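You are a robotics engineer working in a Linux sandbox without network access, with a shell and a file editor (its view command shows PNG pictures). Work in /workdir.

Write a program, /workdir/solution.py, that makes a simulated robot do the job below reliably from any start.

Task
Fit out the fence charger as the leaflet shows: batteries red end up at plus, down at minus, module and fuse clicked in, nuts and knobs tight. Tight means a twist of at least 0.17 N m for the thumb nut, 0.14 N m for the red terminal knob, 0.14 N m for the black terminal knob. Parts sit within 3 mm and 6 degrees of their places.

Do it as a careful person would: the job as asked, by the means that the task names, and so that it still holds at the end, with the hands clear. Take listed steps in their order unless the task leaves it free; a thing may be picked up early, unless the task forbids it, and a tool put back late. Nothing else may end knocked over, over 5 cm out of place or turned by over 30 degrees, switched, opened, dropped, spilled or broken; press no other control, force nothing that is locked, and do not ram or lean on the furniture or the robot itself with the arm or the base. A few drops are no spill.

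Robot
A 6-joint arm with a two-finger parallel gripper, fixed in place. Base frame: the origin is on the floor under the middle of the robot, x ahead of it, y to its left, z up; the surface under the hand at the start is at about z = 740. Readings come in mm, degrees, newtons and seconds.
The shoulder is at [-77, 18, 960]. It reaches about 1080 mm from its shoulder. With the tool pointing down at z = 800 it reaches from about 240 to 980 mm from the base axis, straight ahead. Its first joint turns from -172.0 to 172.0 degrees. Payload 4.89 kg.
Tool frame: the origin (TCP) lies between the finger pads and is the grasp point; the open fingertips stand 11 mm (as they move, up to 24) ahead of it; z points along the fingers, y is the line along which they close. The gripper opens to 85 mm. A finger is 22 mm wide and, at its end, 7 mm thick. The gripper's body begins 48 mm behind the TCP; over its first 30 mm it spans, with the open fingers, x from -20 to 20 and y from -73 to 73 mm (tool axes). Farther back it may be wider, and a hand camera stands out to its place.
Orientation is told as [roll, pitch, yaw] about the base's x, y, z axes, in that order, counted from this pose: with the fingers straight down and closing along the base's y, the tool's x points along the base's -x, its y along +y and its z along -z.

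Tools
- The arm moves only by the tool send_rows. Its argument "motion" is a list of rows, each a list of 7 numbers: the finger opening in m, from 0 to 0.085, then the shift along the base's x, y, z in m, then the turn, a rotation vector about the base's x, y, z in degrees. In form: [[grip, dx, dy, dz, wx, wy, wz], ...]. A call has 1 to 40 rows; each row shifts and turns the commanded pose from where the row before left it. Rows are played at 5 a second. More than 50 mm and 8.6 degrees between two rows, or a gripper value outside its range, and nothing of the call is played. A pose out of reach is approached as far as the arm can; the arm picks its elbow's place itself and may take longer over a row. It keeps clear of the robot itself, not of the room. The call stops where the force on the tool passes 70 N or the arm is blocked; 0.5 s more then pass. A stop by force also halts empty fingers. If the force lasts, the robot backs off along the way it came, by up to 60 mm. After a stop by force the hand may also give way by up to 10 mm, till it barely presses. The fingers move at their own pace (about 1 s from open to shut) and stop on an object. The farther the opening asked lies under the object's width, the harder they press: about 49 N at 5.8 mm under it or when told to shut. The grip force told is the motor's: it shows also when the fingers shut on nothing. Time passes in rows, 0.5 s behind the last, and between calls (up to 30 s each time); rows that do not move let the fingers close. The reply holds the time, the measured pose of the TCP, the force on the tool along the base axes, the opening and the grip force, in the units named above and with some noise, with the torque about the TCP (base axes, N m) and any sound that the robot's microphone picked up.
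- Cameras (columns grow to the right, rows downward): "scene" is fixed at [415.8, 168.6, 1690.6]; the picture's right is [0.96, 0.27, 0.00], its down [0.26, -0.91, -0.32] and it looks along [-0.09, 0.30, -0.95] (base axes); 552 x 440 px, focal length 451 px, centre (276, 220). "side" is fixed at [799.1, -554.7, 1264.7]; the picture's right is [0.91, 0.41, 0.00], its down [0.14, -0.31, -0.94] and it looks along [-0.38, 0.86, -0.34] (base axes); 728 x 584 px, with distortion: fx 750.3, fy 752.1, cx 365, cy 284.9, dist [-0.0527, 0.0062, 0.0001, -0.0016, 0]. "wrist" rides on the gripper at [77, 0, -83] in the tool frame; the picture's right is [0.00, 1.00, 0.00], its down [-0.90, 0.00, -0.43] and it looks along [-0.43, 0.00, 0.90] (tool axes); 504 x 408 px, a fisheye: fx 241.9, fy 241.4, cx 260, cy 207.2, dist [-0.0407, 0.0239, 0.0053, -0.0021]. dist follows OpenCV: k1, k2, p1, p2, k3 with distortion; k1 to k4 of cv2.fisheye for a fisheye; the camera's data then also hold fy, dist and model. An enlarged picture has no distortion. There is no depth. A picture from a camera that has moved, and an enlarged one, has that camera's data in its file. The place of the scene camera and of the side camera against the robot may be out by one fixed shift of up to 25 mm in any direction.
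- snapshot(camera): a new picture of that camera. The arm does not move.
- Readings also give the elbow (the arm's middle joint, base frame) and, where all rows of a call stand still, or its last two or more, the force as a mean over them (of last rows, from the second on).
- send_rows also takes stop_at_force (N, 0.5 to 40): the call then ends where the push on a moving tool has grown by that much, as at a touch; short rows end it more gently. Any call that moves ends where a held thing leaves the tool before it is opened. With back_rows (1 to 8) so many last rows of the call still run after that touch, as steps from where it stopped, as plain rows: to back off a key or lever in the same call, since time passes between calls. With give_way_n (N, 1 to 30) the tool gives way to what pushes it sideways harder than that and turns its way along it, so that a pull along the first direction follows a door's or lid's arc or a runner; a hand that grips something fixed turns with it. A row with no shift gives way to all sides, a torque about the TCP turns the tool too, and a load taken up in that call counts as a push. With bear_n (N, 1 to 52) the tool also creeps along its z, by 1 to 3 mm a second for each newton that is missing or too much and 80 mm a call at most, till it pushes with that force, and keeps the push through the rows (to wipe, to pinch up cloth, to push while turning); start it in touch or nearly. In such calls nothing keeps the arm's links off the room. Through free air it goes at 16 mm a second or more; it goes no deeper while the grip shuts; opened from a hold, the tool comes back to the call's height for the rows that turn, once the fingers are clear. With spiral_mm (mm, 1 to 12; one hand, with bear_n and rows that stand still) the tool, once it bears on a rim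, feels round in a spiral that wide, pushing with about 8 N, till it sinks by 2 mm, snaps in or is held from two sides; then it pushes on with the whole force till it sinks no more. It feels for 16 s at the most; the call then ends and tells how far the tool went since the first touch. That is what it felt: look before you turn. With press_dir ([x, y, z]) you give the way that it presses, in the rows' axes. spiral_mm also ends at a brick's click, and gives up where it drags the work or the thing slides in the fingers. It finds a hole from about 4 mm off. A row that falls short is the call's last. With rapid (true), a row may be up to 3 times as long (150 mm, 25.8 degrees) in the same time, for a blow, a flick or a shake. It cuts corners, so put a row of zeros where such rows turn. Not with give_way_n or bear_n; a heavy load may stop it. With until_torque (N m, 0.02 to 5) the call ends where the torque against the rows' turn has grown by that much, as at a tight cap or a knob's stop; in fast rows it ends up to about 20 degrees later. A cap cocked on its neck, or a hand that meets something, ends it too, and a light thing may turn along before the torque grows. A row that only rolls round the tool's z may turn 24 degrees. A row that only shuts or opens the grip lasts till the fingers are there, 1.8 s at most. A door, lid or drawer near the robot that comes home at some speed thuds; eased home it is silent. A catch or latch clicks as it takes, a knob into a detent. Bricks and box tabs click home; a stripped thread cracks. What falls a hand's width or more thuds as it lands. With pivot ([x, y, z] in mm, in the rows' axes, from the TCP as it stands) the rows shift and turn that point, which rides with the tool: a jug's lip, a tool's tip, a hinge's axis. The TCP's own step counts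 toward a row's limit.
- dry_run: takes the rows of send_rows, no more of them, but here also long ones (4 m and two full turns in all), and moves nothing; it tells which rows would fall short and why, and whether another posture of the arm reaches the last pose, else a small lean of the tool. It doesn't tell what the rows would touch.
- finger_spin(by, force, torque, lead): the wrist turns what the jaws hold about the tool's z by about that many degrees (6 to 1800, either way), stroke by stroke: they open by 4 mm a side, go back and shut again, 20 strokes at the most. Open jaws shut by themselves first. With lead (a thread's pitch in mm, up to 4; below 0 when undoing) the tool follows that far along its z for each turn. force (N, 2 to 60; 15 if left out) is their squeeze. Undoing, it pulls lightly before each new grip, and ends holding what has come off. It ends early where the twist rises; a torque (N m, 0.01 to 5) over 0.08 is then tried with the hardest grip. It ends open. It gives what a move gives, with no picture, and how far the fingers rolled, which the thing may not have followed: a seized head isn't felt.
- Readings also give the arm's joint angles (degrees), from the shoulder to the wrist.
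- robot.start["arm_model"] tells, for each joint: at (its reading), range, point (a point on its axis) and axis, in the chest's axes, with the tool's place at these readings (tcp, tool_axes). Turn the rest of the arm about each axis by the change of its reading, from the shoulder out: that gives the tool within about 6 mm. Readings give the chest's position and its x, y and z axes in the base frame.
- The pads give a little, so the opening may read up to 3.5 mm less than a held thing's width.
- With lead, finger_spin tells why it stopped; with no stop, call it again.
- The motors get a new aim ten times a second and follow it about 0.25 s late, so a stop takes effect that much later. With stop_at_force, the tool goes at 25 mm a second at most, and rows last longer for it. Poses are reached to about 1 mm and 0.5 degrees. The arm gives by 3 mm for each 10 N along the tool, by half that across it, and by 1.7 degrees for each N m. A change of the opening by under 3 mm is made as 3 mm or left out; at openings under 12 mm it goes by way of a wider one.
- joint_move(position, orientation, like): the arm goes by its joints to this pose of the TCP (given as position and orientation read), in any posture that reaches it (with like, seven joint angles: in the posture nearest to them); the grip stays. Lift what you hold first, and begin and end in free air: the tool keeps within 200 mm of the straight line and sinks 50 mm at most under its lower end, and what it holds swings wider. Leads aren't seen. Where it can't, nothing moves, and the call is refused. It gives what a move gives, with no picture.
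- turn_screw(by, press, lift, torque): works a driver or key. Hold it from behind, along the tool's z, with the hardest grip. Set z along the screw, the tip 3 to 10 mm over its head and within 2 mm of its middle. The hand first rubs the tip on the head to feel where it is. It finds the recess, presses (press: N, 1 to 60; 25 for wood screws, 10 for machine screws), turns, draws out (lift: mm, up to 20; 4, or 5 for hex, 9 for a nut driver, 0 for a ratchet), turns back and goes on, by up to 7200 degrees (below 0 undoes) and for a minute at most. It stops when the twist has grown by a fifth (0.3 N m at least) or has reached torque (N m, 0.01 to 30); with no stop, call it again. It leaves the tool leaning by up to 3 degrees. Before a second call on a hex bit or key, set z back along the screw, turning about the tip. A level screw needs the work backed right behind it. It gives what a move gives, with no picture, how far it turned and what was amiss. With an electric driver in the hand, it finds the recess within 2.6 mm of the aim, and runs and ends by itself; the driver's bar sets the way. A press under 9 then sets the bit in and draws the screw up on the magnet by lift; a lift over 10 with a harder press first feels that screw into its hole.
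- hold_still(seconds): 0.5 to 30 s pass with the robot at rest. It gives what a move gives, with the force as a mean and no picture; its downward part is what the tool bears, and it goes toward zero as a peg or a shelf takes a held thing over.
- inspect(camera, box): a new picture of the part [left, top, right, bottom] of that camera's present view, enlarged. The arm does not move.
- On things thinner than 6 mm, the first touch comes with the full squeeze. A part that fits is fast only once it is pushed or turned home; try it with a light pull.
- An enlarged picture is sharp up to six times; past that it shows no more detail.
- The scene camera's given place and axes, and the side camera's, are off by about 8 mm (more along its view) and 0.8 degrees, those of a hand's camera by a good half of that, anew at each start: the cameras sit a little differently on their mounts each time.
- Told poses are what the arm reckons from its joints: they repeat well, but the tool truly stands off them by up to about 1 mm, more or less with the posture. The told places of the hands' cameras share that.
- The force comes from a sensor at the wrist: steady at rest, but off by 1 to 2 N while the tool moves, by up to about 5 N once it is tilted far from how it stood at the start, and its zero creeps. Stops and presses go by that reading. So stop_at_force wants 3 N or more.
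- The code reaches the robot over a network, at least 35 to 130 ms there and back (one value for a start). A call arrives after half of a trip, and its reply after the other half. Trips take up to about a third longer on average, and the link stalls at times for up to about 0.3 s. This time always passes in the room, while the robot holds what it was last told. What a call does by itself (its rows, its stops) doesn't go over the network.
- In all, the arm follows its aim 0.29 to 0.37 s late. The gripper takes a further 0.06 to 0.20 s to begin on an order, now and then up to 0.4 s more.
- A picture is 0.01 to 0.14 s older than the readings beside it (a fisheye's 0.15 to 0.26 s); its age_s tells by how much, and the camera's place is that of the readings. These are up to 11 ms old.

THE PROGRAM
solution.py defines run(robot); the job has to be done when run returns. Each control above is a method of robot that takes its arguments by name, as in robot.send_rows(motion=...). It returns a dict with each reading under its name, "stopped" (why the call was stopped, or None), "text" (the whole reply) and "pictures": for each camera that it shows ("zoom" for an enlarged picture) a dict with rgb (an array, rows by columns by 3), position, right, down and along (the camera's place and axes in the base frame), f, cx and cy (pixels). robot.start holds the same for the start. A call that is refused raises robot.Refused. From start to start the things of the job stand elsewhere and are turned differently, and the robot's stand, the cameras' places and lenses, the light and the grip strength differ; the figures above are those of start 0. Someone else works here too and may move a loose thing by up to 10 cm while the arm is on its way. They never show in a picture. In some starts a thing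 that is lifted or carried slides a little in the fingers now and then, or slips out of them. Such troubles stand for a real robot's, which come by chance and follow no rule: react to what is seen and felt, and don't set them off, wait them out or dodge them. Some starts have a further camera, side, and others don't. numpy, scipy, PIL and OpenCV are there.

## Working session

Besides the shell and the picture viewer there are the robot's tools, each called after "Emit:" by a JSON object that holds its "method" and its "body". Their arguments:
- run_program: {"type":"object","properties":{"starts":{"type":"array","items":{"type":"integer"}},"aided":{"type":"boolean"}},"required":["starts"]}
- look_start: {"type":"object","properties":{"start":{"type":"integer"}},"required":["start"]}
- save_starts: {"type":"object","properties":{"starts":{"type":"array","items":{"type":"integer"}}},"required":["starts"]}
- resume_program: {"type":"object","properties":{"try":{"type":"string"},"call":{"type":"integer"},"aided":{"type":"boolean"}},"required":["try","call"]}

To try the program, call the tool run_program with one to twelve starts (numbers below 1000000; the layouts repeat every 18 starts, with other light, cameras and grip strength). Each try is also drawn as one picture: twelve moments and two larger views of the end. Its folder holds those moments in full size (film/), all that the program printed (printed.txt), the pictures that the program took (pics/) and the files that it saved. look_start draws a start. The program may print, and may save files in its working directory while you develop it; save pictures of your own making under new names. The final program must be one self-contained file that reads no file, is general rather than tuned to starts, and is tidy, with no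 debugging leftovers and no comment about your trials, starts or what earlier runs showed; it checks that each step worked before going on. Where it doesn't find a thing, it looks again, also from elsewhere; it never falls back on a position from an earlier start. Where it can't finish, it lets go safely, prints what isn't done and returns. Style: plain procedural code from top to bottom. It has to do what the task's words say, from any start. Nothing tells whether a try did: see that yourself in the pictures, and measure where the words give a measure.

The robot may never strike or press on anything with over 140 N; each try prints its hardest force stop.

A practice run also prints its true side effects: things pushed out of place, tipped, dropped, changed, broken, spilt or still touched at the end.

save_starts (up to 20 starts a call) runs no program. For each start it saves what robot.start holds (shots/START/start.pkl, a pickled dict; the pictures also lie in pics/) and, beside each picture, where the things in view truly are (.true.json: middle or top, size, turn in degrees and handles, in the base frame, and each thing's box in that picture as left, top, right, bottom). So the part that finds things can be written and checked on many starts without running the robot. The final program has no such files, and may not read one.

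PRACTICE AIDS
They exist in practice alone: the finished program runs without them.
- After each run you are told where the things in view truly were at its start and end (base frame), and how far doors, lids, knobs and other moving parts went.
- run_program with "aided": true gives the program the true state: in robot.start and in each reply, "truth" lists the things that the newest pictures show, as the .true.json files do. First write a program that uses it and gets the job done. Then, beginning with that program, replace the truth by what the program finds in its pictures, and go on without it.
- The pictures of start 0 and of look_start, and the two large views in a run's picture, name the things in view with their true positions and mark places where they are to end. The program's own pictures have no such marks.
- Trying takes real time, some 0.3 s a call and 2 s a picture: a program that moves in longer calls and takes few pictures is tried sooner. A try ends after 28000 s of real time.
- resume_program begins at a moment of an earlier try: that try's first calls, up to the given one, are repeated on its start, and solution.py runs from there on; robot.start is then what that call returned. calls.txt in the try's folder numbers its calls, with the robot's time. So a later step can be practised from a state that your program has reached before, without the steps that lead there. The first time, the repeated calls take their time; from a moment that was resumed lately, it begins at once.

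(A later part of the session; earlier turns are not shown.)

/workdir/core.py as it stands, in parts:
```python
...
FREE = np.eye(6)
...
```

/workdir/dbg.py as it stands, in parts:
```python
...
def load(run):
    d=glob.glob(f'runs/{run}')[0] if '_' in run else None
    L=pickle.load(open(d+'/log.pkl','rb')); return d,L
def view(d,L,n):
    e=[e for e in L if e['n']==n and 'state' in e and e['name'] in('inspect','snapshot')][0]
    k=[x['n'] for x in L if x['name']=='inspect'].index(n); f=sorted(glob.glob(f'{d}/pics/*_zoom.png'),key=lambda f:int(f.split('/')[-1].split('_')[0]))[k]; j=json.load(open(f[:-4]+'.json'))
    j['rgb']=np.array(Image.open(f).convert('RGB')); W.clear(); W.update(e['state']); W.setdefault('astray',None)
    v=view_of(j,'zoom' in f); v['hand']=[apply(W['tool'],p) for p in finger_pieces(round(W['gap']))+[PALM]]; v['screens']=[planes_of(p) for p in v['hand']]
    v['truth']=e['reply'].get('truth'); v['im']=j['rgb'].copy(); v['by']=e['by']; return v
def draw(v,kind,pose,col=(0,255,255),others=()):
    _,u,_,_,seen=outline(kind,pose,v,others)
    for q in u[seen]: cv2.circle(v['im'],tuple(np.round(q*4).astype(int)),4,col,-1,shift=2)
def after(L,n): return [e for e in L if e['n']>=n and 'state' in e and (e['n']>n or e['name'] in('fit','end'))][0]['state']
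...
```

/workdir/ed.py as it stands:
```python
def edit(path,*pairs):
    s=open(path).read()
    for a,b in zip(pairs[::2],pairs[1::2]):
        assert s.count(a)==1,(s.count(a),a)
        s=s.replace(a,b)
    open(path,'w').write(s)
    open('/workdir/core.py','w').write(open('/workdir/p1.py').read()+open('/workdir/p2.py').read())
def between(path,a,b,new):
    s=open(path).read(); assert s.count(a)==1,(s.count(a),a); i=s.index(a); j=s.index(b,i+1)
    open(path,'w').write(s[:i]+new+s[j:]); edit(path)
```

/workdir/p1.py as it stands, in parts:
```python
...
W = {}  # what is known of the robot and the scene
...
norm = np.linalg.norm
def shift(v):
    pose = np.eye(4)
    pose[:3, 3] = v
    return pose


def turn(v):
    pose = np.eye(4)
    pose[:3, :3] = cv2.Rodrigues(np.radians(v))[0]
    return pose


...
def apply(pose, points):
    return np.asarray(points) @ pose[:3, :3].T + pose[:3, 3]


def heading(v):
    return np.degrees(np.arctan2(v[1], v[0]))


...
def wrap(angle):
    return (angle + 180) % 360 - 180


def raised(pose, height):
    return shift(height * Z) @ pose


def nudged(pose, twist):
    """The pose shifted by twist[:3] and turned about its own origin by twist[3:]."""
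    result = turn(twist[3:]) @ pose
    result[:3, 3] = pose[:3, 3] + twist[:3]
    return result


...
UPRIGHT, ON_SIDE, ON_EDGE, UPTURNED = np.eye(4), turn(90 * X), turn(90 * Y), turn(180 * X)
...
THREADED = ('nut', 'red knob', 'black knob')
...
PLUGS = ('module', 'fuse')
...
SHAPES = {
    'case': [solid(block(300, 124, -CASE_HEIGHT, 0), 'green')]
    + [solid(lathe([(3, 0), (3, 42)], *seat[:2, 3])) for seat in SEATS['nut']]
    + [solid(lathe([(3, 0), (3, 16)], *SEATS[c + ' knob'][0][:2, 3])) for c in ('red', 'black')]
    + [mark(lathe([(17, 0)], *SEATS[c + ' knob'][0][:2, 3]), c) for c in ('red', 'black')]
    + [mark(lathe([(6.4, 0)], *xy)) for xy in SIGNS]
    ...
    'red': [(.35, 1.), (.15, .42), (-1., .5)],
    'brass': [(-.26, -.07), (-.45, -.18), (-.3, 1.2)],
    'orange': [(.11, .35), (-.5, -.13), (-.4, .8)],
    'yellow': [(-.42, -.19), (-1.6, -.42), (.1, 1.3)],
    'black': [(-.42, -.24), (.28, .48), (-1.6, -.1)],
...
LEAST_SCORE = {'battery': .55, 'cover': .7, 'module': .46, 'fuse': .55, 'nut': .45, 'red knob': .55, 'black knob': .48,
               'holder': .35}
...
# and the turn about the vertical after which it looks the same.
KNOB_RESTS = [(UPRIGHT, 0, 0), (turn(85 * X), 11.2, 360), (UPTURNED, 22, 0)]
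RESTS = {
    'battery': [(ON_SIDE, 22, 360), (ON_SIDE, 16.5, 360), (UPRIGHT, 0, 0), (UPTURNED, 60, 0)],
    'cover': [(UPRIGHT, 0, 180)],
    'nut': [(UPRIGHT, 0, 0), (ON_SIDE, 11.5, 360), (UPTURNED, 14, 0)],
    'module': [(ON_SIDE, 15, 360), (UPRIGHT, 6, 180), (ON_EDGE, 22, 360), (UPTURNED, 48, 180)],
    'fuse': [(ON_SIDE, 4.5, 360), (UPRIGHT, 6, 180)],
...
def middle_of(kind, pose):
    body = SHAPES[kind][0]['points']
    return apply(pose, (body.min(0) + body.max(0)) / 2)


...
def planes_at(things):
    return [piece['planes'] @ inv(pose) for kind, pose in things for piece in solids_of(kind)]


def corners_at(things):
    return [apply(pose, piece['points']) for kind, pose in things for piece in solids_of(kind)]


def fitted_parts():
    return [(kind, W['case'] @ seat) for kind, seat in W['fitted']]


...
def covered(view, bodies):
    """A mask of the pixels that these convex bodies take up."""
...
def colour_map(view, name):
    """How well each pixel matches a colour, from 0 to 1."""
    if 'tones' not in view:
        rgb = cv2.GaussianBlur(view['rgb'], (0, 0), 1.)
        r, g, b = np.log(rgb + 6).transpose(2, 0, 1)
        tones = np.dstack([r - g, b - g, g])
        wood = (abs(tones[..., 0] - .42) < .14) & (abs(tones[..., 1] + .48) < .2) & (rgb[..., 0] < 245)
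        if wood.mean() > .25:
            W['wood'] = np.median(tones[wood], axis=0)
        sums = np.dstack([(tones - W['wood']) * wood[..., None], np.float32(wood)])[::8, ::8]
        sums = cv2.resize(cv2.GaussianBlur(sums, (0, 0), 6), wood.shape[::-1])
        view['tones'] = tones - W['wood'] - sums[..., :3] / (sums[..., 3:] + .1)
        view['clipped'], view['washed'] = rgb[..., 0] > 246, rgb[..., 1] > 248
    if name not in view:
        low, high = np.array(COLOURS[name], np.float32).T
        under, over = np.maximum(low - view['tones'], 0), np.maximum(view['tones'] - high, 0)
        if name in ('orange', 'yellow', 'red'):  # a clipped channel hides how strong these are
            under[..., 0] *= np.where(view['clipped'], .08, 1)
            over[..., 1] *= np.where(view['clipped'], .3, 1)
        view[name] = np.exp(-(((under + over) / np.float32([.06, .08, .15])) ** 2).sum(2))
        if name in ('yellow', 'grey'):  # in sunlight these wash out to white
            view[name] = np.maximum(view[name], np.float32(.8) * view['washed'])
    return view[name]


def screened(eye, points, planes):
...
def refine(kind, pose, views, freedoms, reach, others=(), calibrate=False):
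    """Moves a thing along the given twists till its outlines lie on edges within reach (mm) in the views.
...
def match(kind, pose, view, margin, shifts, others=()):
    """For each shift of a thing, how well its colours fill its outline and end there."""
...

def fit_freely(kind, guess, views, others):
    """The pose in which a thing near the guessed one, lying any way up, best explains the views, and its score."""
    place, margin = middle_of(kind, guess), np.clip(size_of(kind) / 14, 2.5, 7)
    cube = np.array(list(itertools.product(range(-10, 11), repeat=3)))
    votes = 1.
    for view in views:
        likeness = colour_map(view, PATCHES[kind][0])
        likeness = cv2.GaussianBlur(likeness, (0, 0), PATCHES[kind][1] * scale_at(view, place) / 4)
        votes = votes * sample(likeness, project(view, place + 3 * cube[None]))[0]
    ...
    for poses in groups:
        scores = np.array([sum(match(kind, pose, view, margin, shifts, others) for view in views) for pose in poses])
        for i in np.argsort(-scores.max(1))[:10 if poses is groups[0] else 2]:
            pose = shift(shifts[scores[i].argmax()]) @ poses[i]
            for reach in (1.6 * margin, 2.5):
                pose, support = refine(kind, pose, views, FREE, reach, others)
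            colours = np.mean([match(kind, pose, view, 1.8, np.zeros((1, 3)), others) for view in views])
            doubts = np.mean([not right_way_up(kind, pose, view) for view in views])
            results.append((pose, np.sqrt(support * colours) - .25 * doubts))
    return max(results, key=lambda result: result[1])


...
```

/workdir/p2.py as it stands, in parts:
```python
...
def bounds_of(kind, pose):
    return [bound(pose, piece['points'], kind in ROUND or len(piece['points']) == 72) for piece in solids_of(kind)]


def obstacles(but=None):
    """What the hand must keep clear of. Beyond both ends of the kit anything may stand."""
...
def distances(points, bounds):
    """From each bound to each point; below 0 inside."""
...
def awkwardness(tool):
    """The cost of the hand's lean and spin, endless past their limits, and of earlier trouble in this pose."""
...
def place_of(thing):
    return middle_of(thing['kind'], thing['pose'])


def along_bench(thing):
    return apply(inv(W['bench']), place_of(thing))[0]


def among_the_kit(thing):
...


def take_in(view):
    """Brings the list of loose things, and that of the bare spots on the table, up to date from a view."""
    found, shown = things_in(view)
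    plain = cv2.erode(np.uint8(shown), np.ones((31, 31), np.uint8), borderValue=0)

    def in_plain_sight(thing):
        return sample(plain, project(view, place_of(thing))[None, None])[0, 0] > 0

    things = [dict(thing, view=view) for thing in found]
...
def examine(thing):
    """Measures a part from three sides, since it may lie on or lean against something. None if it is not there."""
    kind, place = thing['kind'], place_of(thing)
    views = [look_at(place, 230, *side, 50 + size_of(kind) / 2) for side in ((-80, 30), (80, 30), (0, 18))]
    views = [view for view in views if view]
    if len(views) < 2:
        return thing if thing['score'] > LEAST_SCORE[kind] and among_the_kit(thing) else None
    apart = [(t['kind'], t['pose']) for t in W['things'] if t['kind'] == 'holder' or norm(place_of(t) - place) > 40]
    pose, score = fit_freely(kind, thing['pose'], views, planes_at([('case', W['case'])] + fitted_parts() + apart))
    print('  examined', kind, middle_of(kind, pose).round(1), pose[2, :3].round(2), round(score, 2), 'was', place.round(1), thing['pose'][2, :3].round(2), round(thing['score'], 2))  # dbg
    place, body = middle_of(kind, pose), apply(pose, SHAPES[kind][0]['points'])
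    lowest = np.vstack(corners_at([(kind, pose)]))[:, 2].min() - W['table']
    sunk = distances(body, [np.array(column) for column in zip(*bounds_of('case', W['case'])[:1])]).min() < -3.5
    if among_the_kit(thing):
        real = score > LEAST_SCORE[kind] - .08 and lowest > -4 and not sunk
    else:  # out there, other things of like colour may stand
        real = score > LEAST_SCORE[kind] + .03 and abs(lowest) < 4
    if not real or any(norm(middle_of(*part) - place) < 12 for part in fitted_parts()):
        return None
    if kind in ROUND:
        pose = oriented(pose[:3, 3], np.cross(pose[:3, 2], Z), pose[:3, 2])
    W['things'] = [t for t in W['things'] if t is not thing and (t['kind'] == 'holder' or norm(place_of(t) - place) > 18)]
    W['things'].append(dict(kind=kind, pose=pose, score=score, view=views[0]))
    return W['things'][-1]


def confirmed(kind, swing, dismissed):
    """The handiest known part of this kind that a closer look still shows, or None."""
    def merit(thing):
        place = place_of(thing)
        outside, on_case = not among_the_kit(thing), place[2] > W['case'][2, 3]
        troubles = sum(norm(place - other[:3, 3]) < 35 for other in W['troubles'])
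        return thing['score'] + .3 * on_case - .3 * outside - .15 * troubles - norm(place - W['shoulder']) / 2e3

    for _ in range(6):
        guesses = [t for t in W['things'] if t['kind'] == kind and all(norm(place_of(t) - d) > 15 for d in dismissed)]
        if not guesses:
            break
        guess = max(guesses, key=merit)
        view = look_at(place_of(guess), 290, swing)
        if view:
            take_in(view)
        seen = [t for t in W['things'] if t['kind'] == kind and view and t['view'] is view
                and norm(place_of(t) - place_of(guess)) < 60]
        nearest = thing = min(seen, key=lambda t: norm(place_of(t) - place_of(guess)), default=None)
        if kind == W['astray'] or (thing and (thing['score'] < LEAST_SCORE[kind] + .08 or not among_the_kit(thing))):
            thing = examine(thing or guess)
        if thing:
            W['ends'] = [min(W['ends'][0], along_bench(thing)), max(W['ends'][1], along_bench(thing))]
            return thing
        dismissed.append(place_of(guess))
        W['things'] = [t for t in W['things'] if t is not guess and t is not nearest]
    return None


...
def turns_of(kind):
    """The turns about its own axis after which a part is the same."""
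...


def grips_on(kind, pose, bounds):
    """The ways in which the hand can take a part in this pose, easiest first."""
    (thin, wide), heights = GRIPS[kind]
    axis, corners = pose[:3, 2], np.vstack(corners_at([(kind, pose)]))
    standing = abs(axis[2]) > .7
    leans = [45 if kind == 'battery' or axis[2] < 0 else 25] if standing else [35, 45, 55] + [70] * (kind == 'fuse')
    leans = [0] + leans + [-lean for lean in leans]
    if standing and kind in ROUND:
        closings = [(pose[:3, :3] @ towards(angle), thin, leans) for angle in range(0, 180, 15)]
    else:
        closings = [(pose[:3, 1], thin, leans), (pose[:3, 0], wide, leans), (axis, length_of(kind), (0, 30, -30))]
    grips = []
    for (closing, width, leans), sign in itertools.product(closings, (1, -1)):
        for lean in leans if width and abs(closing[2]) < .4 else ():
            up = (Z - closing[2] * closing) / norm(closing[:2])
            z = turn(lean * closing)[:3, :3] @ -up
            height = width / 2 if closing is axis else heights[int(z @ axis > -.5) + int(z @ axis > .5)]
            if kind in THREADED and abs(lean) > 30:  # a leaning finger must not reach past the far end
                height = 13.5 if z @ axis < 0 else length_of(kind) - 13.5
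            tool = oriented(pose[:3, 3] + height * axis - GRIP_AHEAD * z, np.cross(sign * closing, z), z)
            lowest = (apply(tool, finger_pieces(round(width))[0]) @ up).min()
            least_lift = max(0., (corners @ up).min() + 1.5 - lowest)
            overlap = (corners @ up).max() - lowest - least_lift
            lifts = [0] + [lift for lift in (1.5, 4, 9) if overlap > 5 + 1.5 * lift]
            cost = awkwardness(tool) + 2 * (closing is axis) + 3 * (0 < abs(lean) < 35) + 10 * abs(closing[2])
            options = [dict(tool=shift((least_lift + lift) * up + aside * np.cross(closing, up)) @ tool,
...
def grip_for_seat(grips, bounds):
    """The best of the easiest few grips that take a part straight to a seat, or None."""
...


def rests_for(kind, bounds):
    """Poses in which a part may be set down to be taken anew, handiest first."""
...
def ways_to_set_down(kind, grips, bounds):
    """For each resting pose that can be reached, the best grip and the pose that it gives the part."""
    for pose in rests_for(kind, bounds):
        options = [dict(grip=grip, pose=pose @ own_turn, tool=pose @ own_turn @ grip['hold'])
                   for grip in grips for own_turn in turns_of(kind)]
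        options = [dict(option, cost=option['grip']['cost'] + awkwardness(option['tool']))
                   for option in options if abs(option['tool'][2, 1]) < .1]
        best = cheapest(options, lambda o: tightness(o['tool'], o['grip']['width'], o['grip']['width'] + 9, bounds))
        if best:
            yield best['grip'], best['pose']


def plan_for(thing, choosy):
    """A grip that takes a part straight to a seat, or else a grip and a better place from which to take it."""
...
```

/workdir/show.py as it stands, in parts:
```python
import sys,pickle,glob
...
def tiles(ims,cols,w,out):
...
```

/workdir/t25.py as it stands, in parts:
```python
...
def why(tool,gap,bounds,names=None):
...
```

View /workdir/v/a.png

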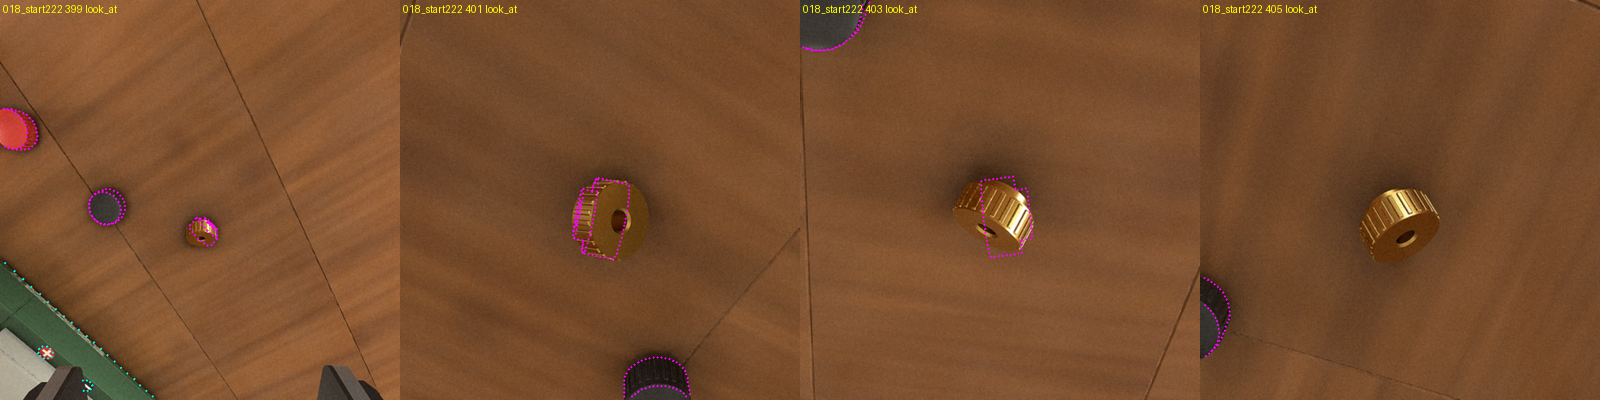

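```bash
cd /workdir; cat > e1.py <<'E'
from ed import *
edit('p1.py',
"KNOB_RESTS = [(UPRIGHT, 0, 0), (turn(85 * X), 11.2, 360), (UPTURNED, 22, 0)]",
"KNOB_RESTS = [(UPRIGHT, 0, 0), (turn(85 * X), 11.2, 360), (UPTURNED, 22, 0), (turn(42 * X), 5.3, 360)]",
"'nut': [(UPRIGHT, 0, 0), (ON_SIDE, 11.5, 360), (UPTURNED, 14, 0)],",
"'nut': [(UPRIGHT, 0, 0), (ON_SIDE, 11.5, 360), (UPTURNED, 14, 0), (turn(45 * X), 5.6, 360)],",
'''def fit_freely(kind''','''def possible(kind, pose):
    """False if a loose part in this pose would reach into the table or the case, or is the cover lying on its handle."""
    bodies, case = corners_at([(kind, pose)]), planes_at([('case', W['case'])])[0]
    sunk = max(W['table'] - np.vstack(bodies)[:, 2].min(), -(bodies[0] @ case[:, :3].T + case[:, 3]).max(1).min())
    return sunk < 3.5 and (kind != 'cover' or pose[2, 2] > .5)


def fit_freely(kind''',
"            results.append((pose, np.sqrt(support * colours) - .25 * doubts))",
"            results.append((pose, np.sqrt(support * colours) * possible(kind, pose) - .25 * doubts))")
edit('p2.py',
"""    place, body = middle_of(kind, pose), apply(pose, SHAPES[kind][0]['points'])
    lowest = np.vstack(corners_at([(kind, pose)]))[:, 2].min() - W['table']
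    sunk = distances(body, [np.array(column) for column in zip(*bounds_of('case', W['case'])[:1])]).min() < -3.5
    if among_the_kit(thing):
        real = score > LEAST_SCORE[kind] - .08 and lowest > -4 and not sunk
    else:  # out there, other things of like colour may stand
        real = score > LEAST_SCORE[kind] + .03 and abs(lowest) < 4
""","""    place, lowest = middle_of(kind, pose), np.vstack(corners_at([(kind, pose)]))[:, 2].min()
    if among_the_kit(thing):
        real = score > LEAST_SCORE[kind] - .08
    else:  # out there, other things of like colour may stand
        real = score > LEAST_SCORE[kind] + .03 and lowest < W['table'] + 4
""")
E
python e1.py
cat > t71.py <<'E'
# replay all examine calls of a run batch offline
from dbg import *
import time,re
NAME={'nut':'nut','battery':'batter','cover':'cover','module':'module','fuse':'fuse','red knob':'red','black knob':'black'}
def cases(run):
    d,L=load(run); ns=[e['n'] for e in L if e['name']=='inspect' and e['by'][-3]=='examine']
    for line in open(d+'/log.txt'):
        m=re.match(r'(\d+) \d+s +examined ([a-z ]+) \[.*was \[([^\]]*)\]',line)
        if m:
            n=int(m[1]); k=[x for x in ns if x<=n][-3:]; k=[x for x in k if n-x<8]
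            yield d,L,k,m[2],np.array(m[3].split(),float)
def one(d,L,ns,kind,place):
    vs=[view(d,L,n) for n in ns]
    c=[t for t in W['things'] if t['kind']==kind and norm(place_of(t)-place)<3]
    if not c: return print(d,ns,kind,'no guess')
    g=c[0]
    apart=[(t['kind'],t['pose']) for t in W['things'] if t['kind']=='holder' or norm(place_of(t)-place)>40]
    t0=time.time(); pose,sc=fit_freely(kind,g['pose'],vs,planes_at([('case',W['case'])]+fitted_parts()+apart))
    m=middle_of(kind,pose); tr=min([t for v in vs for t in v['truth'] or [] if NAME[kind] in t['name']],key=lambda t:norm(m-t['centre']),default=None)
    print(d[5:],ns[-1],kind,m.round(),'tilt',round(np.degrees(np.arccos(np.clip(pose[2,2],-1,1)))),'score %.2f'%sc,'|',tr and (round(norm(m-tr['centre'])),tr['tilt']),round(time.time()-t0),flush=True)
    return vs,pose
if __name__=='__main__':
    kinds=sys.argv[1].split(',')
    for run in sys.argv[2:]:
        seen=0
        for c in cases(run):
            if c[3] in kinds and seen<4: one(*c); seen+=1
E
python t71.py nut 018_start222 018_start215; python t71.py cover 018_start206 018_start207 018_start208 | head
```

```text
018_start222 342 nut [438. 254. 749.] tilt 0 score 0.86 | (2, 0) 12
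018_start222 405 nut [389. 193. 752.] tilt 46 score 0.39 | (3, 46) 11
018_start222 437 nut [390. 194. 752.] tilt 46 score 0.41 | (2, 46) 11
runs/018_start222 [457, 459, 461] nut no guess
018_start215 343 nut [452. 183. 746.] tilt 179 score 0.74 | (2, 180) 12
018_start215 356 nut [452. 183. 746.] tilt 180 score 0.75 | (2, 180) 12
018_start215 369 nut [452. 183. 745.] tilt 180 score 0.76 | (2, 180) 12
018_start215 377 nut [413. 321. 752.] tilt 90 score 0.51 | (3, 90) 12
018_start206 299 cover [525. 321. 754.] tilt 1 score 0.94 | (7, 0) 12
018_start206 314 cover [489. 231. 754.] tilt 1 score 0.95 | (7, 0) 13
018_start206 346 cover [489. 231. 754.] tilt 1 score 0.96 | (7, 0) 13
runs/018_start207 [291, 293, 295] cover no guess
runs/018_start207 [323, 325, 327] cover no guess
018_start208 279 cover [612. 301. 753.] tilt 0 score 0.94 | (8, 0) 14
018_start208 311 cover [612. 301. 753.] tilt 0 score 0.99 | (8, 0) 12
```

```bash
cd /workdir; cat > t72.py <<'E'
from t71 import *
for run,n in (('018_start222',405),('018_start215',377),('018_start215',343)):
  for c in cases(run):
    if c[2][-1]==n:
        vs,pose=one(*c)
        print('support',refine('nut',pose,vs,FREE*.01,2.5)[1],[match('nut',pose,v,1.8,np.zeros((1,3)))[0].round(2) for v in vs])
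        for v in vs:
            colour_map(v,'brass'); m=cv2.erode(np.uint8(covered(v,corners_at([('nut',pose)]))),np.ones((11,11),np.uint8))>0
            print(np.percentile(v['tones'][m],[5,25,50,75,95],axis=0).T.round(2).tolist())
            draw(v,'nut',pose)
        tiles([(v['im'][150:450,150:450],'') for v in vs],3,400,f'v/n{n}.png')
E
python t72.py; python -c "
from PIL import Image
a=[Image.open(f'/workdir/v/n{n}.png') for n in (405,377)]
b=Image.new('RGB',(a[0].width,2*a[0].height)); b.paste(a[0],(0,0)); b.paste(a[1],(0,a[0].height)); b.save('/workdir/v/a.png')"
```

```text
018_start222 405 nut [389. 193. 752.] tilt 46 score 0.39 | (3, 46) 11
support 0.6916890080428955 [np.float64(0.2), np.float64(0.23), np.float64(0.23)]
[[-0.06, 0.01, 0.03, 0.05, 0.29], [-0.79, -0.6, -0.55, -0.48, -0.23], [-0.64, -0.11, -0.04, 0.04, 0.36]]
[[-0.35, -0.08, 0.07, 0.1, 0.23], [-0.96, -0.49, -0.35, -0.24, 0.29], [-0.4, -0.09, 0.07, 0.46, 1.1]]
[[-0.29, -0.05, 0.13, 0.18, 0.21], [-0.82, -0.69, -0.56, -0.27, 0.05], [-0.36, -0.28, -0.08, 0.34, 1.03]]
018_start215 377 nut [413. 321. 752.] tilt 90 score 0.51 | (3, 90) 12
support 0.7416666666666667 [np.float64(0.38), np.float64(0.23), np.float64(0.44)]
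[[-0.45, -0.23, -0.12, 0.03, 0.21], [-0.92, -0.5, -0.25, -0.07, 0.46], [-0.49, 0.02, 0.56, 0.85, 1.2]]
[[-0.1, -0.03, 0.14, 0.18, 0.21], [-0.81, -0.7, -0.58, -0.36, -0.18], [-0.45, -0.28, -0.14, 0.12, 0.29]]
[[-0.18, -0.13, -0.09, -0.05, 0.08], [-0.41, -0.31, -0.26, -0.21, -0.13], [-0.1, 0.27, 0.43, 0.59, 0.88]]
018_start215 343 nut [452. 183. 746.] tilt 179 score 0.74 | (2, 180) 12
support 0.7216890595009597 [np.float64(0.83), np.float64(0.57), np.float64(0.9)]
[[-0.14, -0.12, -0.08, 0.03, 0.27], [-0.88, -0.46, -0.31, -0.28, -0.23], [-0.57, 0.08, 0.66, 0.77, 0.81]]
[[-0.07, -0.05, -0.03, 0.05, 0.28], [-0.92, -0.52, -0.38, -0.33, -0.27], [-0.59, 0.11, 0.28, 0.33, 0.37]]
[[-0.12, -0.11, -0.09, -0.07, 0.16], [-0.57, -0.31, -0.27, -0.25, -0.2], [-0.51, 0.32, 0.47, 0.57, 0.62]]
```

View /workdir/v/a.png

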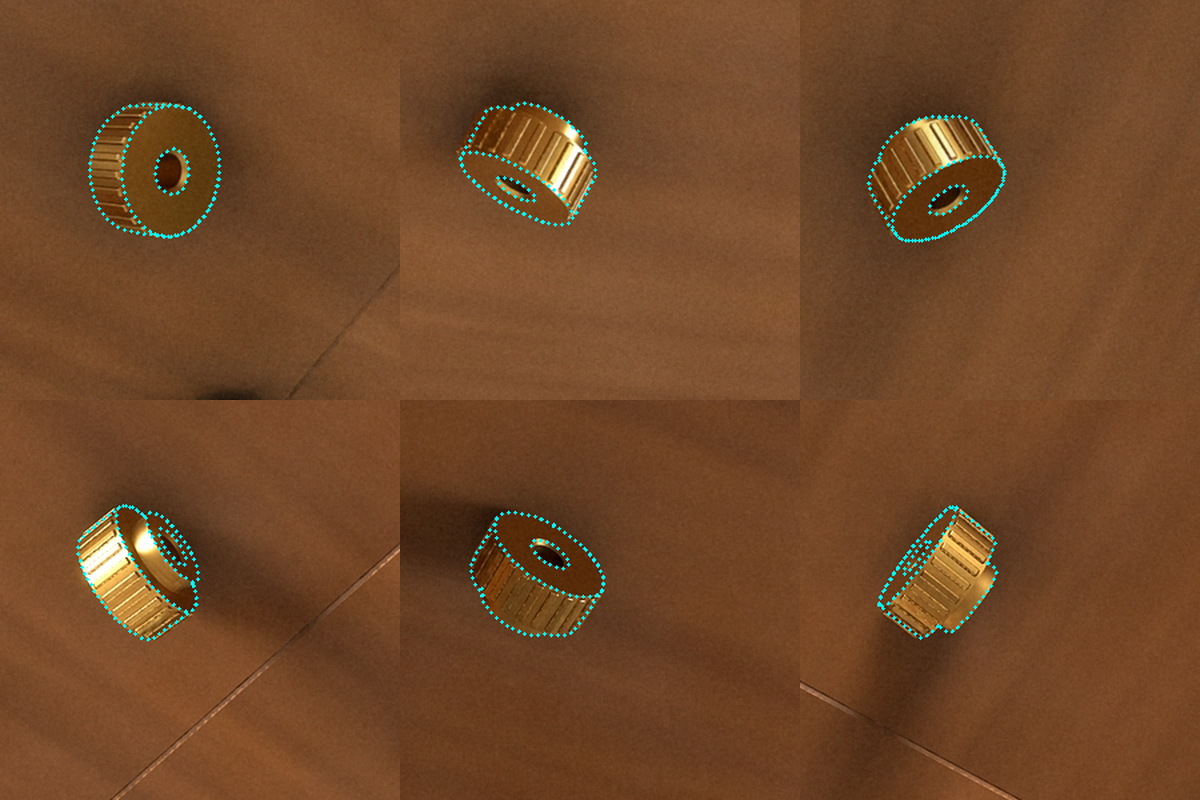

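```bash
cd /workdir; grep -v -E "tighten|stroke|  case|push|  try|  hold" runs/018_start215/log.txt | grep -A45 "CHAOS drop nut" | cut -c1-170 | head -50
```

```text
329 698s CHAOS drop nut 3 7
330 702s Trying again: the nut slipped out of the fingers.
343 726s   examined nut [452.1 183.  745.7] [ 0.01 -0.   -1.  ] 0.74 was [452.1 182.8 745.6] [ 0.  0. -1.] 0.88
343 726s Trying again: there is no room to grip the nut.
356 761s   examined nut [452.  182.8 745.6] [ 0. -0. -1.] 0.75 was [452.1 182.6 745.6] [ 0.  0. -1.] 0.88
356 761s Trying again: there is no room to grip the nut.
369 796s   examined nut [452.1 182.9 745.5] [ 0.   -0.01  1.  ] 0.76 was [451.  182.5 749.6] [0. 0. 1.] 0.89
377 821s   examined nut [413.3 321.1 751.7] [ 0.05  1.   -0.  ] 0.51 was [412.9 322.2 752.1] [0. 1. 0.] 0.54
377 821s nut at [413. 321. 752.] 0.51 grip 24 40 1.7 lean 45 rest True
379 836s   close look [-0.9  0.8  0.   0.  -0.   1.6] 0.53
388 850s   gripped nut gap 22.4 force [ 1.   0.7 -0.5] touched False
405 883s   examined nut [421.6 434.3 749.6] [0.02 0.01 1.  ] 0.74 was [421.6 434.3 749.6] [0. 0. 1.] 0.88
405 883s nut at [422. 434. 750.] 0.74 grip 24 40 0.0 lean 0 rest False
407 894s   close look [-0.1  0.5  0.  -0.   0.   0.2] 0.65
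414 906s   gripped nut gap 22.8 force [-0.5  0.2  0.2] touched False
466 1015s   screwed nut 2176
468 1017s   seen nut height 0.1 score 0.9
468 1017s fitted nut
468 1017s == fit ('nut',)
476 1033s   examined nut [452.  182.9 745.5] [ 0. -0. -1.] 0.77 was [451.1 182.4 749.6] [0. 0. 1.] 0.91
476 1033s Trying again: there is no room to grip the nut.
488 1066s   examined nut [452.1 182.8 745.7] [0. 0. 1.] 0.75 was [451.6 181.9 749.6] [0. 0. 1.] 0.9
514 1126s   examined nut [ 686.1 -522.4  778.7] [-0.72 -0.69 -0.02] 0.39 was [ 696.8 -525.5  752.1] [0. 1. 0.] 0.66
528 1164s   examined nut [452.1 182.9 745.4] [ 0.    0.01 -1.  ] 0.76 was [452.2 182.7 745.6] [ 0.  0. -1.] 0.89
528 1164s Trying again: there is no room to grip the nut.
541 1196s   examined nut [451.9 182.9 745.5] [ 0.  0. -1.] 0.77 was [451.2 183.1 749.6] [0. 0. 1.] 0.9
541 1196s Trying again: there is no room to grip the nut.
553 1226s   examined nut [451.9 182.9 745.6] [ 0. -0. -1.] 0.77 was [451.1 182.7 749.6] [0. 0. 1.] 0.89
553 1226s Trying again: there is no room to grip the nut.
565 1258s   examined nut [452.  182.9 745.6] [ 0.  0. -1.] 0.76 was [452.  182.8 745.6] [ 0.  0. -1.] 0.87
565 1258s Trying again: there is no room to grip the nut.
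578 1290s   examined nut [452.  183.  745.4] [ 0.  0. -1.] 0.75 was [451.9 182.6 745.6] [ 0.  0. -1.] 0.87
578 1290s Trying again: there is no room to grip the nut.
591 1324s   examined nut [451.9 182.7 745.7] [ 0. -0. -1.] 0.74 was [451.2 182.6 749.6] [0. 0. 1.] 0.91
591 1324s Trying again: there is no room to grip the nut.
603 1356s   examined nut [452.1 182.9 745.5] [ 0. -0. -1.] 0.76 was [452.1 182.7 745.6] [ 0.  0. -1.] 0.87
603 1356s Trying again: there is no room to grip the nut.
616 1389s   examined nut [452.1 183.  745.7] [0.02 0.01 1.  ] 0.74 was [452.1 182.9 745.6] [ 0.  0. -1.] 0.87
640 1447s   examined nut [ 692.8 -517.   778.9] [ 0.04  1.   -0.  ] 0.41 was [ 687.  -533.1  752.1] [0. 1. 0.] 0.49
650 1473s   examined nut [ 686.2 -522.   778.2] [ 0.02  1.   -0.06] 0.36 was [ 689.4 -529.   752.1] [0. 1. 0.] 0.53
658 1495s   examined nut [ 687.9 -564.3  775.5] [ 0.08 -1.   -0.  ] 0.34 was [ 691.1 -571.8  752.1] [0. 1. 0.] 0.67
672 1536s   examined nut [ 688.9 -520.3  772.7] [-0.99  0.11 -0.04] 0.36 was [ 695.2 -518.6  752.1] [0. 1. 0.] 0.65
680 1561s   examined nut [ 687.2 -561.4  788.7] [ 0.35  0.94 -0.02] 0.35 was [ 718.5 -564.6  752.1] [0. 1. 0.] 0.5
688 1587s   examined nut [452.  183.  745.5] [ 0. -0. -1.] 0.76 was [452.  182.8 745.6] [ 0.  0. -1.] 0.87
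688 1587s Trying again: there is no room to grip the nut.
701 1619s   examined nut [452.  182.8 745.3] [-0.  0. -1.] 0.76 was [451.2 182.7 749.6] [0. 0. 1.] 0.88
```

```bash
cd /workdir; cat > e2.py <<'E'
from ed import *
edit('p1.py',
"""    'brass': [(-.26, -.07), (-.45, -.18), (-.3, 1.2)],
""","""    'brass': [(-.26, -.07), (-.45, -.18), (-.3, 1.2)],
    'wood in brass': [(-.08, .18), (-.85, -.42), (-.5, .1)],
""",
"""            view[name] = np.maximum(view[name], np.float32(.8) * view['washed'])
""","""            view[name] = np.maximum(view[name], np.float32(.8) * view['washed'])
        if name == 'brass':  # upright faces mirror the table
            view[name] = np.maximum(view[name], np.float32(.8) * colour_map(view, 'wood in brass'))
""")
edit('p2.py',
"leans = [45 if kind == 'battery' or axis[2] < 0 else 25] if standing","leans = [45 if kind == 'battery' or axis[2] < .9 else 25] if standing",
"            if kind in THREADED and abs(lean) > 30:","            if kind in THREADED and .4 < abs(z @ axis) < .87:")
E
python e2.py; cat > t73.py <<'E'
from t25 import *
import time
d,L=load('018_start215'); W.clear(); W.update(after(L,343)); th=min([t for t in W['things'] if t['kind']=='nut'],key=lambda t:t['pose'][2,2])
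b=obstacles(but=th); g=grips_on('nut',th['pose'],b)
print(len(g),[(round(x['cost'],1),round(np.degrees(np.arccos(-x['tool'][2,2])))) for x in g])
for pose in list(rests_for('nut',b))[8:14]:
    o=[(x,pose@t@x['hold']) for x in g for t in turns_of('nut')]; o=[(x,t) for x,t in o if abs(t[2,1])<.1 and awkwardness(t)<99]
    print(pose[:3,2],len(o),[why(t,24,b) for x,t in o[:2]])
E
python t73.py; python t71.py nut 018_start222 018_start215
```

```text
46 [(np.float64(0.0), 0), (np.float64(0.1), 0), (np.float64(0.1), 45), (np.float64(0.1), 0), (np.float64(0.1), 45), (np.float64(0.1), 0), (np.float64(0.2), 0), (np.float64(0.2), 0), (np.float64(0.2), 0), (np.float64(0.3), 45), (np.float64(0.3), 0), (np.float64(0.3), 45), (np.float64(0.3), 0), (np.float64(0.4), 0), (np.float64(0.4), 0), (np.float64(0.4), 0), (np.float64(0.5), 0), (np.float64(0.5), 0), (np.float64(0.5), 0), (np.float64(0.6), 0), (np.float64(0.6), 0), (np.float64(0.7), 0), (np.float64(0.7), 45), (np.float64(0.7), 45), (np.float64(0.7), 0), (np.float64(0.7), 0), (np.float64(0.8), 0), (np.float64(0.8), 45), (np.float64(0.8), 45), (np.float64(0.8), 0), (np.float64(0.9), 45), (np.float64(1.1), 45), (np.float64(1.1), 45), (np.float64(1.2), 45), (np.float64(1.3), 45), (np.float64(1.5), 45), (np.float64(1.6), 45), (np.float64(1.9), 45), (np.float64(2.0), 45), (np.float64(2.0), 45), (np.float64(2.4), 45), (np.float64(2.5), 45), (np.float64(2.6), 45), (np.float64(2.6), 45), (np.float64(2.7), 45), (np.float64(3.2), 45)]
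[-0.64 -0.77  0.  ] 0 []
[0.64 0.77 0.  ] 11 ['ball13-b42[4000. 4000.  500.] 11.8 finger-b42[4000. 4000.  500.] -0.1', 'ball13-b42[4000. 4000.  500.] 11.8 finger-b42[4000. 4000.  500.] -0.1']
[-0.17 -0.99  0.  ] 0 []
[-0.94 -0.35  0.  ] 0 []
[0.94 0.35 0.  ] 24 ['ball15-b42[4000. 4000.  500.] 38.4 finger-b42[4000. 4000.  500.] -0.1', 'ball15-b42[4000. 4000.  500.] 38.4 finger-b42[4000. 4000.  500.] -0.1']
[0.17 0.99 0.  ] 24 ['ball15-b42[4000. 4000.  500.] 38.4 finger-b42[4000. 4000.  500.] -0.1', 'ball15-b42[4000. 4000.  500.] 38.4 finger-b42[4000. 4000.  500.] -0.1']
018_start222 342 nut [438. 254. 749.] tilt 0 score 0.85 | (2, 0) 10
018_start222 405 nut [389. 193. 752.] tilt 46 score 0.58 | (3, 46) 10
018_start222 437 nut [390. 194. 752.] tilt 46 score 0.60 | (2, 46) 10
runs/018_start222 [457, 459, 461] nut no guess
018_start215 343 nut [452. 183. 746.] tilt 179 score 0.75 | (2, 180) 11
018_start215 356 nut [452. 183. 746.] tilt 180 score 0.75 | (2, 180) 11
018_start215 369 nut [452. 183. 746.] tilt 180 score 0.76 | (2, 180) 11
018_start215 377 nut [413. 321. 752.] tilt 90 score 0.62 | (3, 90) 10
```

```bash
cd /workdir; cat > e3.py <<'E'
from ed import *
edit('p2.py',
"""        options = [dict(grip=grip, pose=pose @ own_turn, tool=pose @ own_turn @ grip['hold'])
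""","""        options = [dict(grip=grip, pose=pose @ own_turn, tool=raised(pose @ own_turn @ grip['hold'], 1.5))
""",
"""def take_in(view):""","""def on_case(thing):
    return place_of(thing)[2] > W['case'][2, 3]


def take_in(view):""",
"""        outside, on_case = not among_the_kit(thing), place[2] > W['case'][2, 3]
        troubles = sum(norm(place - other[:3, 3]) < 35 for other in W['troubles'])
        return thing['score'] + .3 * on_case - .3 * outside - .15 * troubles - norm(place - W['shoulder']) / 2e3
""","""        troubles = sum(norm(place - other[:3, 3]) < 35 for other in W['troubles'])
        nearness = .3 * on_case(thing) + .3 * among_the_kit(thing) - norm(place - W['shoulder']) / 2e3
        return thing['score'] + nearness - .15 * troubles
""",
"""            W['ends'] = [min(W['ends'][0], along_bench(thing)), max(W['ends'][1], along_bench(thing))]
""","""            W['ends'] = [min(W['ends'][0], along_bench(thing)), max(W['ends'][1], along_bench(thing))]
            W['things'] = [t for t in W['things'] if t is thing or t['score'] > .7 or not on_case(t)]
""")
E
python e3.py; cat > t73.py <<'E'
from t25 import *
import time
d,L=load('018_start215'); W.clear(); W.update(after(L,343)); th=min([t for t in W['things'] if t['kind']=='nut'],key=lambda t:t['pose'][2,2])
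p0=th['pose'][:3,3].copy()
for kind in ('nut','red knob','module','fuse','battery'):
  for o,h,per in RESTS[kind]:
    for yaw in (0,70,160,250) if per else (0,):
        th['kind']=kind; th['pose']=shift([p0[0],p0[1],W['table']+h])@turn(yaw*Z)@o; t0=time.time(); s=''
        for moves in range(5):
            try: g,rest=plan_for(th,choosy=moves < (1 if kind in PLUGS else 3 if kind in THREADED else 0))
            except RuntimeError as e: s+=' FAIL'; break
            s+=f" [lean {np.degrees(np.arccos(min(1,-g['tool'][2,2]))):.0f} hold {g['hold'][2,2]:.2f}]"
            if rest is None: break
            th['pose']=rest; s+=f'->{rest[2,2]:.1f}'
        print(kind,o[2,2].round(2),yaw,s,round(time.time()-t0),flush=True)
E
python t73.py
```

```text
nut 1.0 0  [lean 0 hold -1.00] 0
nut 0.0 0  [lean 45 hold -0.71]->1.0 [lean 0 hold -1.00] 1
nut 0.0 70  [lean 0 hold -0.00]->0.0 [lean 45 hold -0.71]->1.0 [lean 0 hold -1.00] 2
nut 0.0 160  [lean 0 hold -0.00]->0.0 [lean 45 hold -0.71]->1.0 [lean 0 hold -1.00] 2
nut 0.0 250  [lean 45 hold -0.71]->1.0 [lean 0 hold -1.00] 1
nut -1.0 0  [lean 45 hold 0.71]->0.0 [lean 0 hold 0.00]->0.0 [lean 0 hold -0.00]->0.0 [lean 0 hold -0.00]->0.0 [lean 0 hold -0.00]->0.0 17
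nut 0.71 0  [lean 0 hold -0.71]->1.0 [lean 0 hold -1.00] 1
nut 0.71 70  [lean 0 hold -0.71]->1.0 [lean 0 hold -1.00] 1
nut 0.71 160  [lean 0 hold -0.71]->1.0 [lean 0 hold -1.00] 1
nut 0.71 250  [lean 0 hold -0.71]->1.0 [lean 0 hold -1.00] 1
red knob 1.0 0  [lean 0 hold -1.00] 0
red knob 0.09 0  [lean 35 hold -0.64]->1.0 [lean 0 hold -1.00] 1
red knob 0.09 70  [lean 0 hold -0.09]->0.1 [lean 45 hold -0.77]->1.0 [lean 0 hold -1.00] 2
red knob 0.09 160  [lean 0 hold -0.09]->0.1 [lean 45 hold -0.77]->1.0 [lean 0 hold -1.00] 2
red knob 0.09 250  [lean 35 hold -0.64]->1.0 [lean 0 hold -1.00] 2
red knob -1.0 0  [lean 45 hold 0.71]->0.1 [lean 5 hold -0.00]->0.1 [lean 56 hold -0.87]->1.0 [lean 0 hold -1.00] 5
red knob 0.74 0  [lean 0 hold -0.74]->1.0 [lean 0 hold -1.00] 2
red knob 0.74 70  [lean 0 hold -0.74]->1.0 [lean 0 hold -1.00] 1
red knob 0.74 160  [lean 0 hold -0.74]->1.0 [lean 0 hold -1.00] 2
red knob 0.74 250  [lean 0 hold -0.74]->1.0 [lean 0 hold -1.00] 2
module 0.0 0  [lean 35 hold -0.57] 0
module 0.0 70  [lean 0 hold -0.00]->0.0 [lean 35 hold -0.57] 1
module 0.0 160  [lean 0 hold -0.00]->0.0 [lean 35 hold -0.57] 1
module 0.0 250  [lean 35 hold -0.57] 0
module 1.0 0  [lean 0 hold -1.00] 0
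module 1.0 70  [lean 0 hold -1.00] 0
module 1.0 160  [lean 0 hold -1.00] 0
module 1.0 250  [lean 0 hold -1.00] 0
module 0.0 0  [lean 30 hold -0.00]->0.0 [lean 35 hold -0.57] 1
module 0.0 70  [lean 30 hold -0.00]->0.0 [lean 35 hold -0.57] 1
module 0.0 160  [lean 45 hold -0.71] 0
module 0.0 250  [lean 45 hold -0.71] 0
module -1.0 0  [lean 45 hold 0.71]->0.0 [lean 45 hold -0.71] 4
module -1.0 70  [lean 45 hold 0.71]->0.0 [lean 45 hold -0.71] 3
module -1.0 160  [lean 45 hold 0.71]->0.0 [lean 45 hold -0.71] 3
module -1.0 250  [lean 45 hold 0.71]->0.0 [lean 45 hold -0.71] 3
fuse 0.0 0  [lean 55 hold -0.82] 0
fuse 0.0 70  [lean 0 hold -0.00]->0.0 [lean 70 hold -0.94] 1
fuse 0.0 160  [lean 0 hold -0.00]->0.0 [lean 70 hold -0.94] 1
fuse 0.0 250  [lean 45 hold -0.71] 0
fuse 1.0 0  [lean 0 hold -1.00] 0
fuse 1.0 70  [lean 0 hold -1.00] 0
fuse 1.0 160  [lean 0 hold -1.00] 0
fuse 1.0 250  [lean 0 hold -1.00] 0
battery 0.0 0  [lean 0 hold -0.00]->0.0 [lean 0 hold -0.00]->0.0 [lean 0 hold -0.00]->0.0 [lean 0 hold -0.00]->0.0 [lean 0 hold -0.00]->0.0 43
battery 0.0 70  [lean 0 hold -0.00]->0.0 [lean 0 hold -0.00]->0.0 [lean 0 hold -0.00]->0.0 [lean 0 hold -0.00]->0.0 [lean 0 hold -0.00]->0.0 42
battery 0.0 160  [lean 0 hold -0.00]->0.0 [lean 0 hold -0.00]->0.0 [lean 0 hold -0.00]->0.0 [lean 0 hold -0.00]->0.0 [lean 0 hold -0.00]->0.0 43
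battery 0.0 250  [lean 0 hold -0.00]->0.0 [lean 0 hold -0.00]->0.0 [lean 0 hold -0.00]->0.0 [lean 0 hold -0.00]->0.0 [lean 0 hold -0.00]->0.0 41
battery 0.0 0  [lean 0 hold -0.00]->0.0 [lean 0 hold -0.00]->0.0 [lean 0 hold -0.00]->0.0 [lean 0 hold -0.00]->0.0 [lean 0 hold -0.00]->0.0 39
battery 0.0 70  [lean 0 hold -0.00]->0.0 [lean 0 hold -0.00]->0.0 [lean 0 hold -0.00]->0.0 [lean 0 hold -0.00]->0.0 [lean 0 hold -0.00]->0.0 40
battery 0.0 160  [lean 0 hold -0.00]->0.0 [lean 0 hold -0.00]->0.0 [lean 0 hold -0.00]->0.0 [lean 0 hold -0.00]->0.0 [lean 0 hold -0.00]->0.0 40
battery 0.0 250  [lean 0 hold -0.00]->0.0 [lean 0 hold -0.00]->0.0 [lean 0 hold -0.00]->0.0 [lean 0 hold -0.00]->0.0 [lean 0 hold -0.00]->0.0 41
battery 1.0 0  [lean 45 hold -0.71]->0.0 [lean 0 hold 0.00]->0.0 [lean 0 hold 0.00]->0.0 [lean 0 hold 0.00]->0.0 [lean 0 hold 0.00]->0.0 15
battery -1.0 0  [lean 45 hold 0.71]->0.0 [lean 0 hold 0.00]->0.0 [lean 0 hold -0.00]->0.0 [lean 0 hold -0.00]->0.0 [lean 0 hold -0.00]->0.0 15
```

```bash
cd /workdir; cat > t74.py <<'E'
from t25 import *
d,L=load('018_start215'); W.clear(); W.update(after(L,343)); th=min([t for t in W['things'] if t['kind']=='nut'],key=lambda t:t['pose'][2,2])
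kind='nut'
for moves in range(3):
    b=obstacles(but=th); gs=grips_on(kind,th['pose'],b); dr=grip_for_seat(gs,b)
    print('at',place_of(th).round(),'axis',th['pose'][:3,2],'rel',wrap(heading(th['pose'][:3,2])-heading(W['shoulder']-place_of(th))).round(),'direct',dr and dr['hold'][2,2])
    if moves: print([(round(x['cost'],1),round(np.degrees(np.arccos(min(1,-x['tool'][2,2])))),x['hold'][2,2].round(2)) for x in gs])
    for k,(g,r) in enumerate(ways_to_set_down(kind,gs,b)):
        if k<8: print('   ',r[:3,3].round(),r[:3,2],wrap(heading(r[:3,2])-heading(W['shoulder']-r[:3,3])).round(),g['hold'][2,2].round(2),[bool(grip_for_seat(grips_on(kind,nudged(r,by*FREE[5]),b),b)) for by in (-5,5)])
    g,rest=plan_for(th,True); th['pose']=rest
E
python t74.py
```

```text
at [414. 325. 746.] axis [ 0. -0. -1.] rel 48.0 direct None
    [415. 428. 752.] [0.64 0.77 0.  ] -180.0 0.71 [False, False]
    [413. 432. 752.] [0.94 0.35 0.  ] 150.0 0.71 [False, False]
    [420. 426. 752.] [0.17 0.99 0.  ] -150.0 0.71 [False, False]
    [412. 436. 752.] [ 0.99 -0.17  0.  ] 119.0 0.71 [False, False]
    [424. 426. 752.] [-0.35  0.94  0.  ] -119.0 0.71 [False, False]
    [463.   0. 752.] [ 0.86 -0.51  0.  ] 149.0 0.71 [False, False]
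    [467.   4. 752.] [ 0.49 -0.87  0.  ] 119.0 0.71 [False, False]
    [466. -12. 752.] [0.51 0.86 0.  ] -119.0 0.71 [False, False]
at [421. 435. 752.] axis [0.64 0.77 0.  ] rel -180.0 direct None
[(np.float64(2.4), 0, np.float64(0.0)), (np.float64(2.5), 0, np.float64(0.0)), (np.float64(6.8), 30, np.float64(0.0)), (np.float64(7.0), 30, np.float64(0.0)), (np.float64(7.0), 30, np.float64(0.0)), (np.float64(7.1), 30, np.float64(0.0))]
    [427. 442. 752.] [-0.64 -0.77  0.  ] 0.0 0.0 [False, False]
    [415. 428. 752.] [0.64 0.77 0.  ] -180.0 0.0 [False, False]
    [423. 444. 752.] [-0.17 -0.99  0.  ] 30.0 0.0 [False, False]
    [430. 438. 752.] [-0.94 -0.35  0.  ] -30.0 0.0 [False, False]
    [413. 432. 752.] [0.94 0.35 0.  ] 150.0 0.0 [False, False]
    [420. 426. 752.] [0.17 0.99 0.  ] -150.0 0.0 [False, False]
    [418. 443. 752.] [ 0.35 -0.94  0.  ] 59.0 0.0 [False, False]
    [430. 433. 752.] [-0.99  0.17  0.  ] -59.0 0.0 [False, False]
at [421. 435. 752.] axis [-0.64 -0.77  0.  ] rel 0.0 direct None
[(np.float64(2.4), 0, np.float64(-0.0)), (np.float64(2.5), 0, np.float64(-0.0)), (np.float64(6.8), 30, np.float64(0.0)), (np.float64(7.0), 30, np.float64(-0.0)), (np.float64(7.0), 30, np.float64(-0.0)), (np.float64(7.1), 30, np.float64(0.0))]
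    [427. 442. 752.] [-0.64 -0.77  0.  ] 0.0 -0.0 [False, False]
    [415. 428. 752.] [0.64 0.77 0.  ] -180.0 -0.0 [False, False]
    [423. 444. 752.] [-0.17 -0.99  0.  ] 30.0 -0.0 [False, False]
    [430. 438. 752.] [-0.94 -0.35  0.  ] -30.0 -0.0 [False, False]
    [413. 432. 752.] [0.94 0.35 0.  ] 150.0 -0.0 [False, False]
    [420. 426. 752.] [0.17 0.99 0.  ] -150.0 -0.0 [False, False]
    [418. 443. 752.] [ 0.35 -0.94  0.  ] 59.0 -0.0 [False, False]
    [430. 433. 752.] [-0.99  0.17  0.  ] -59.0 -0.0 [False, False]
```

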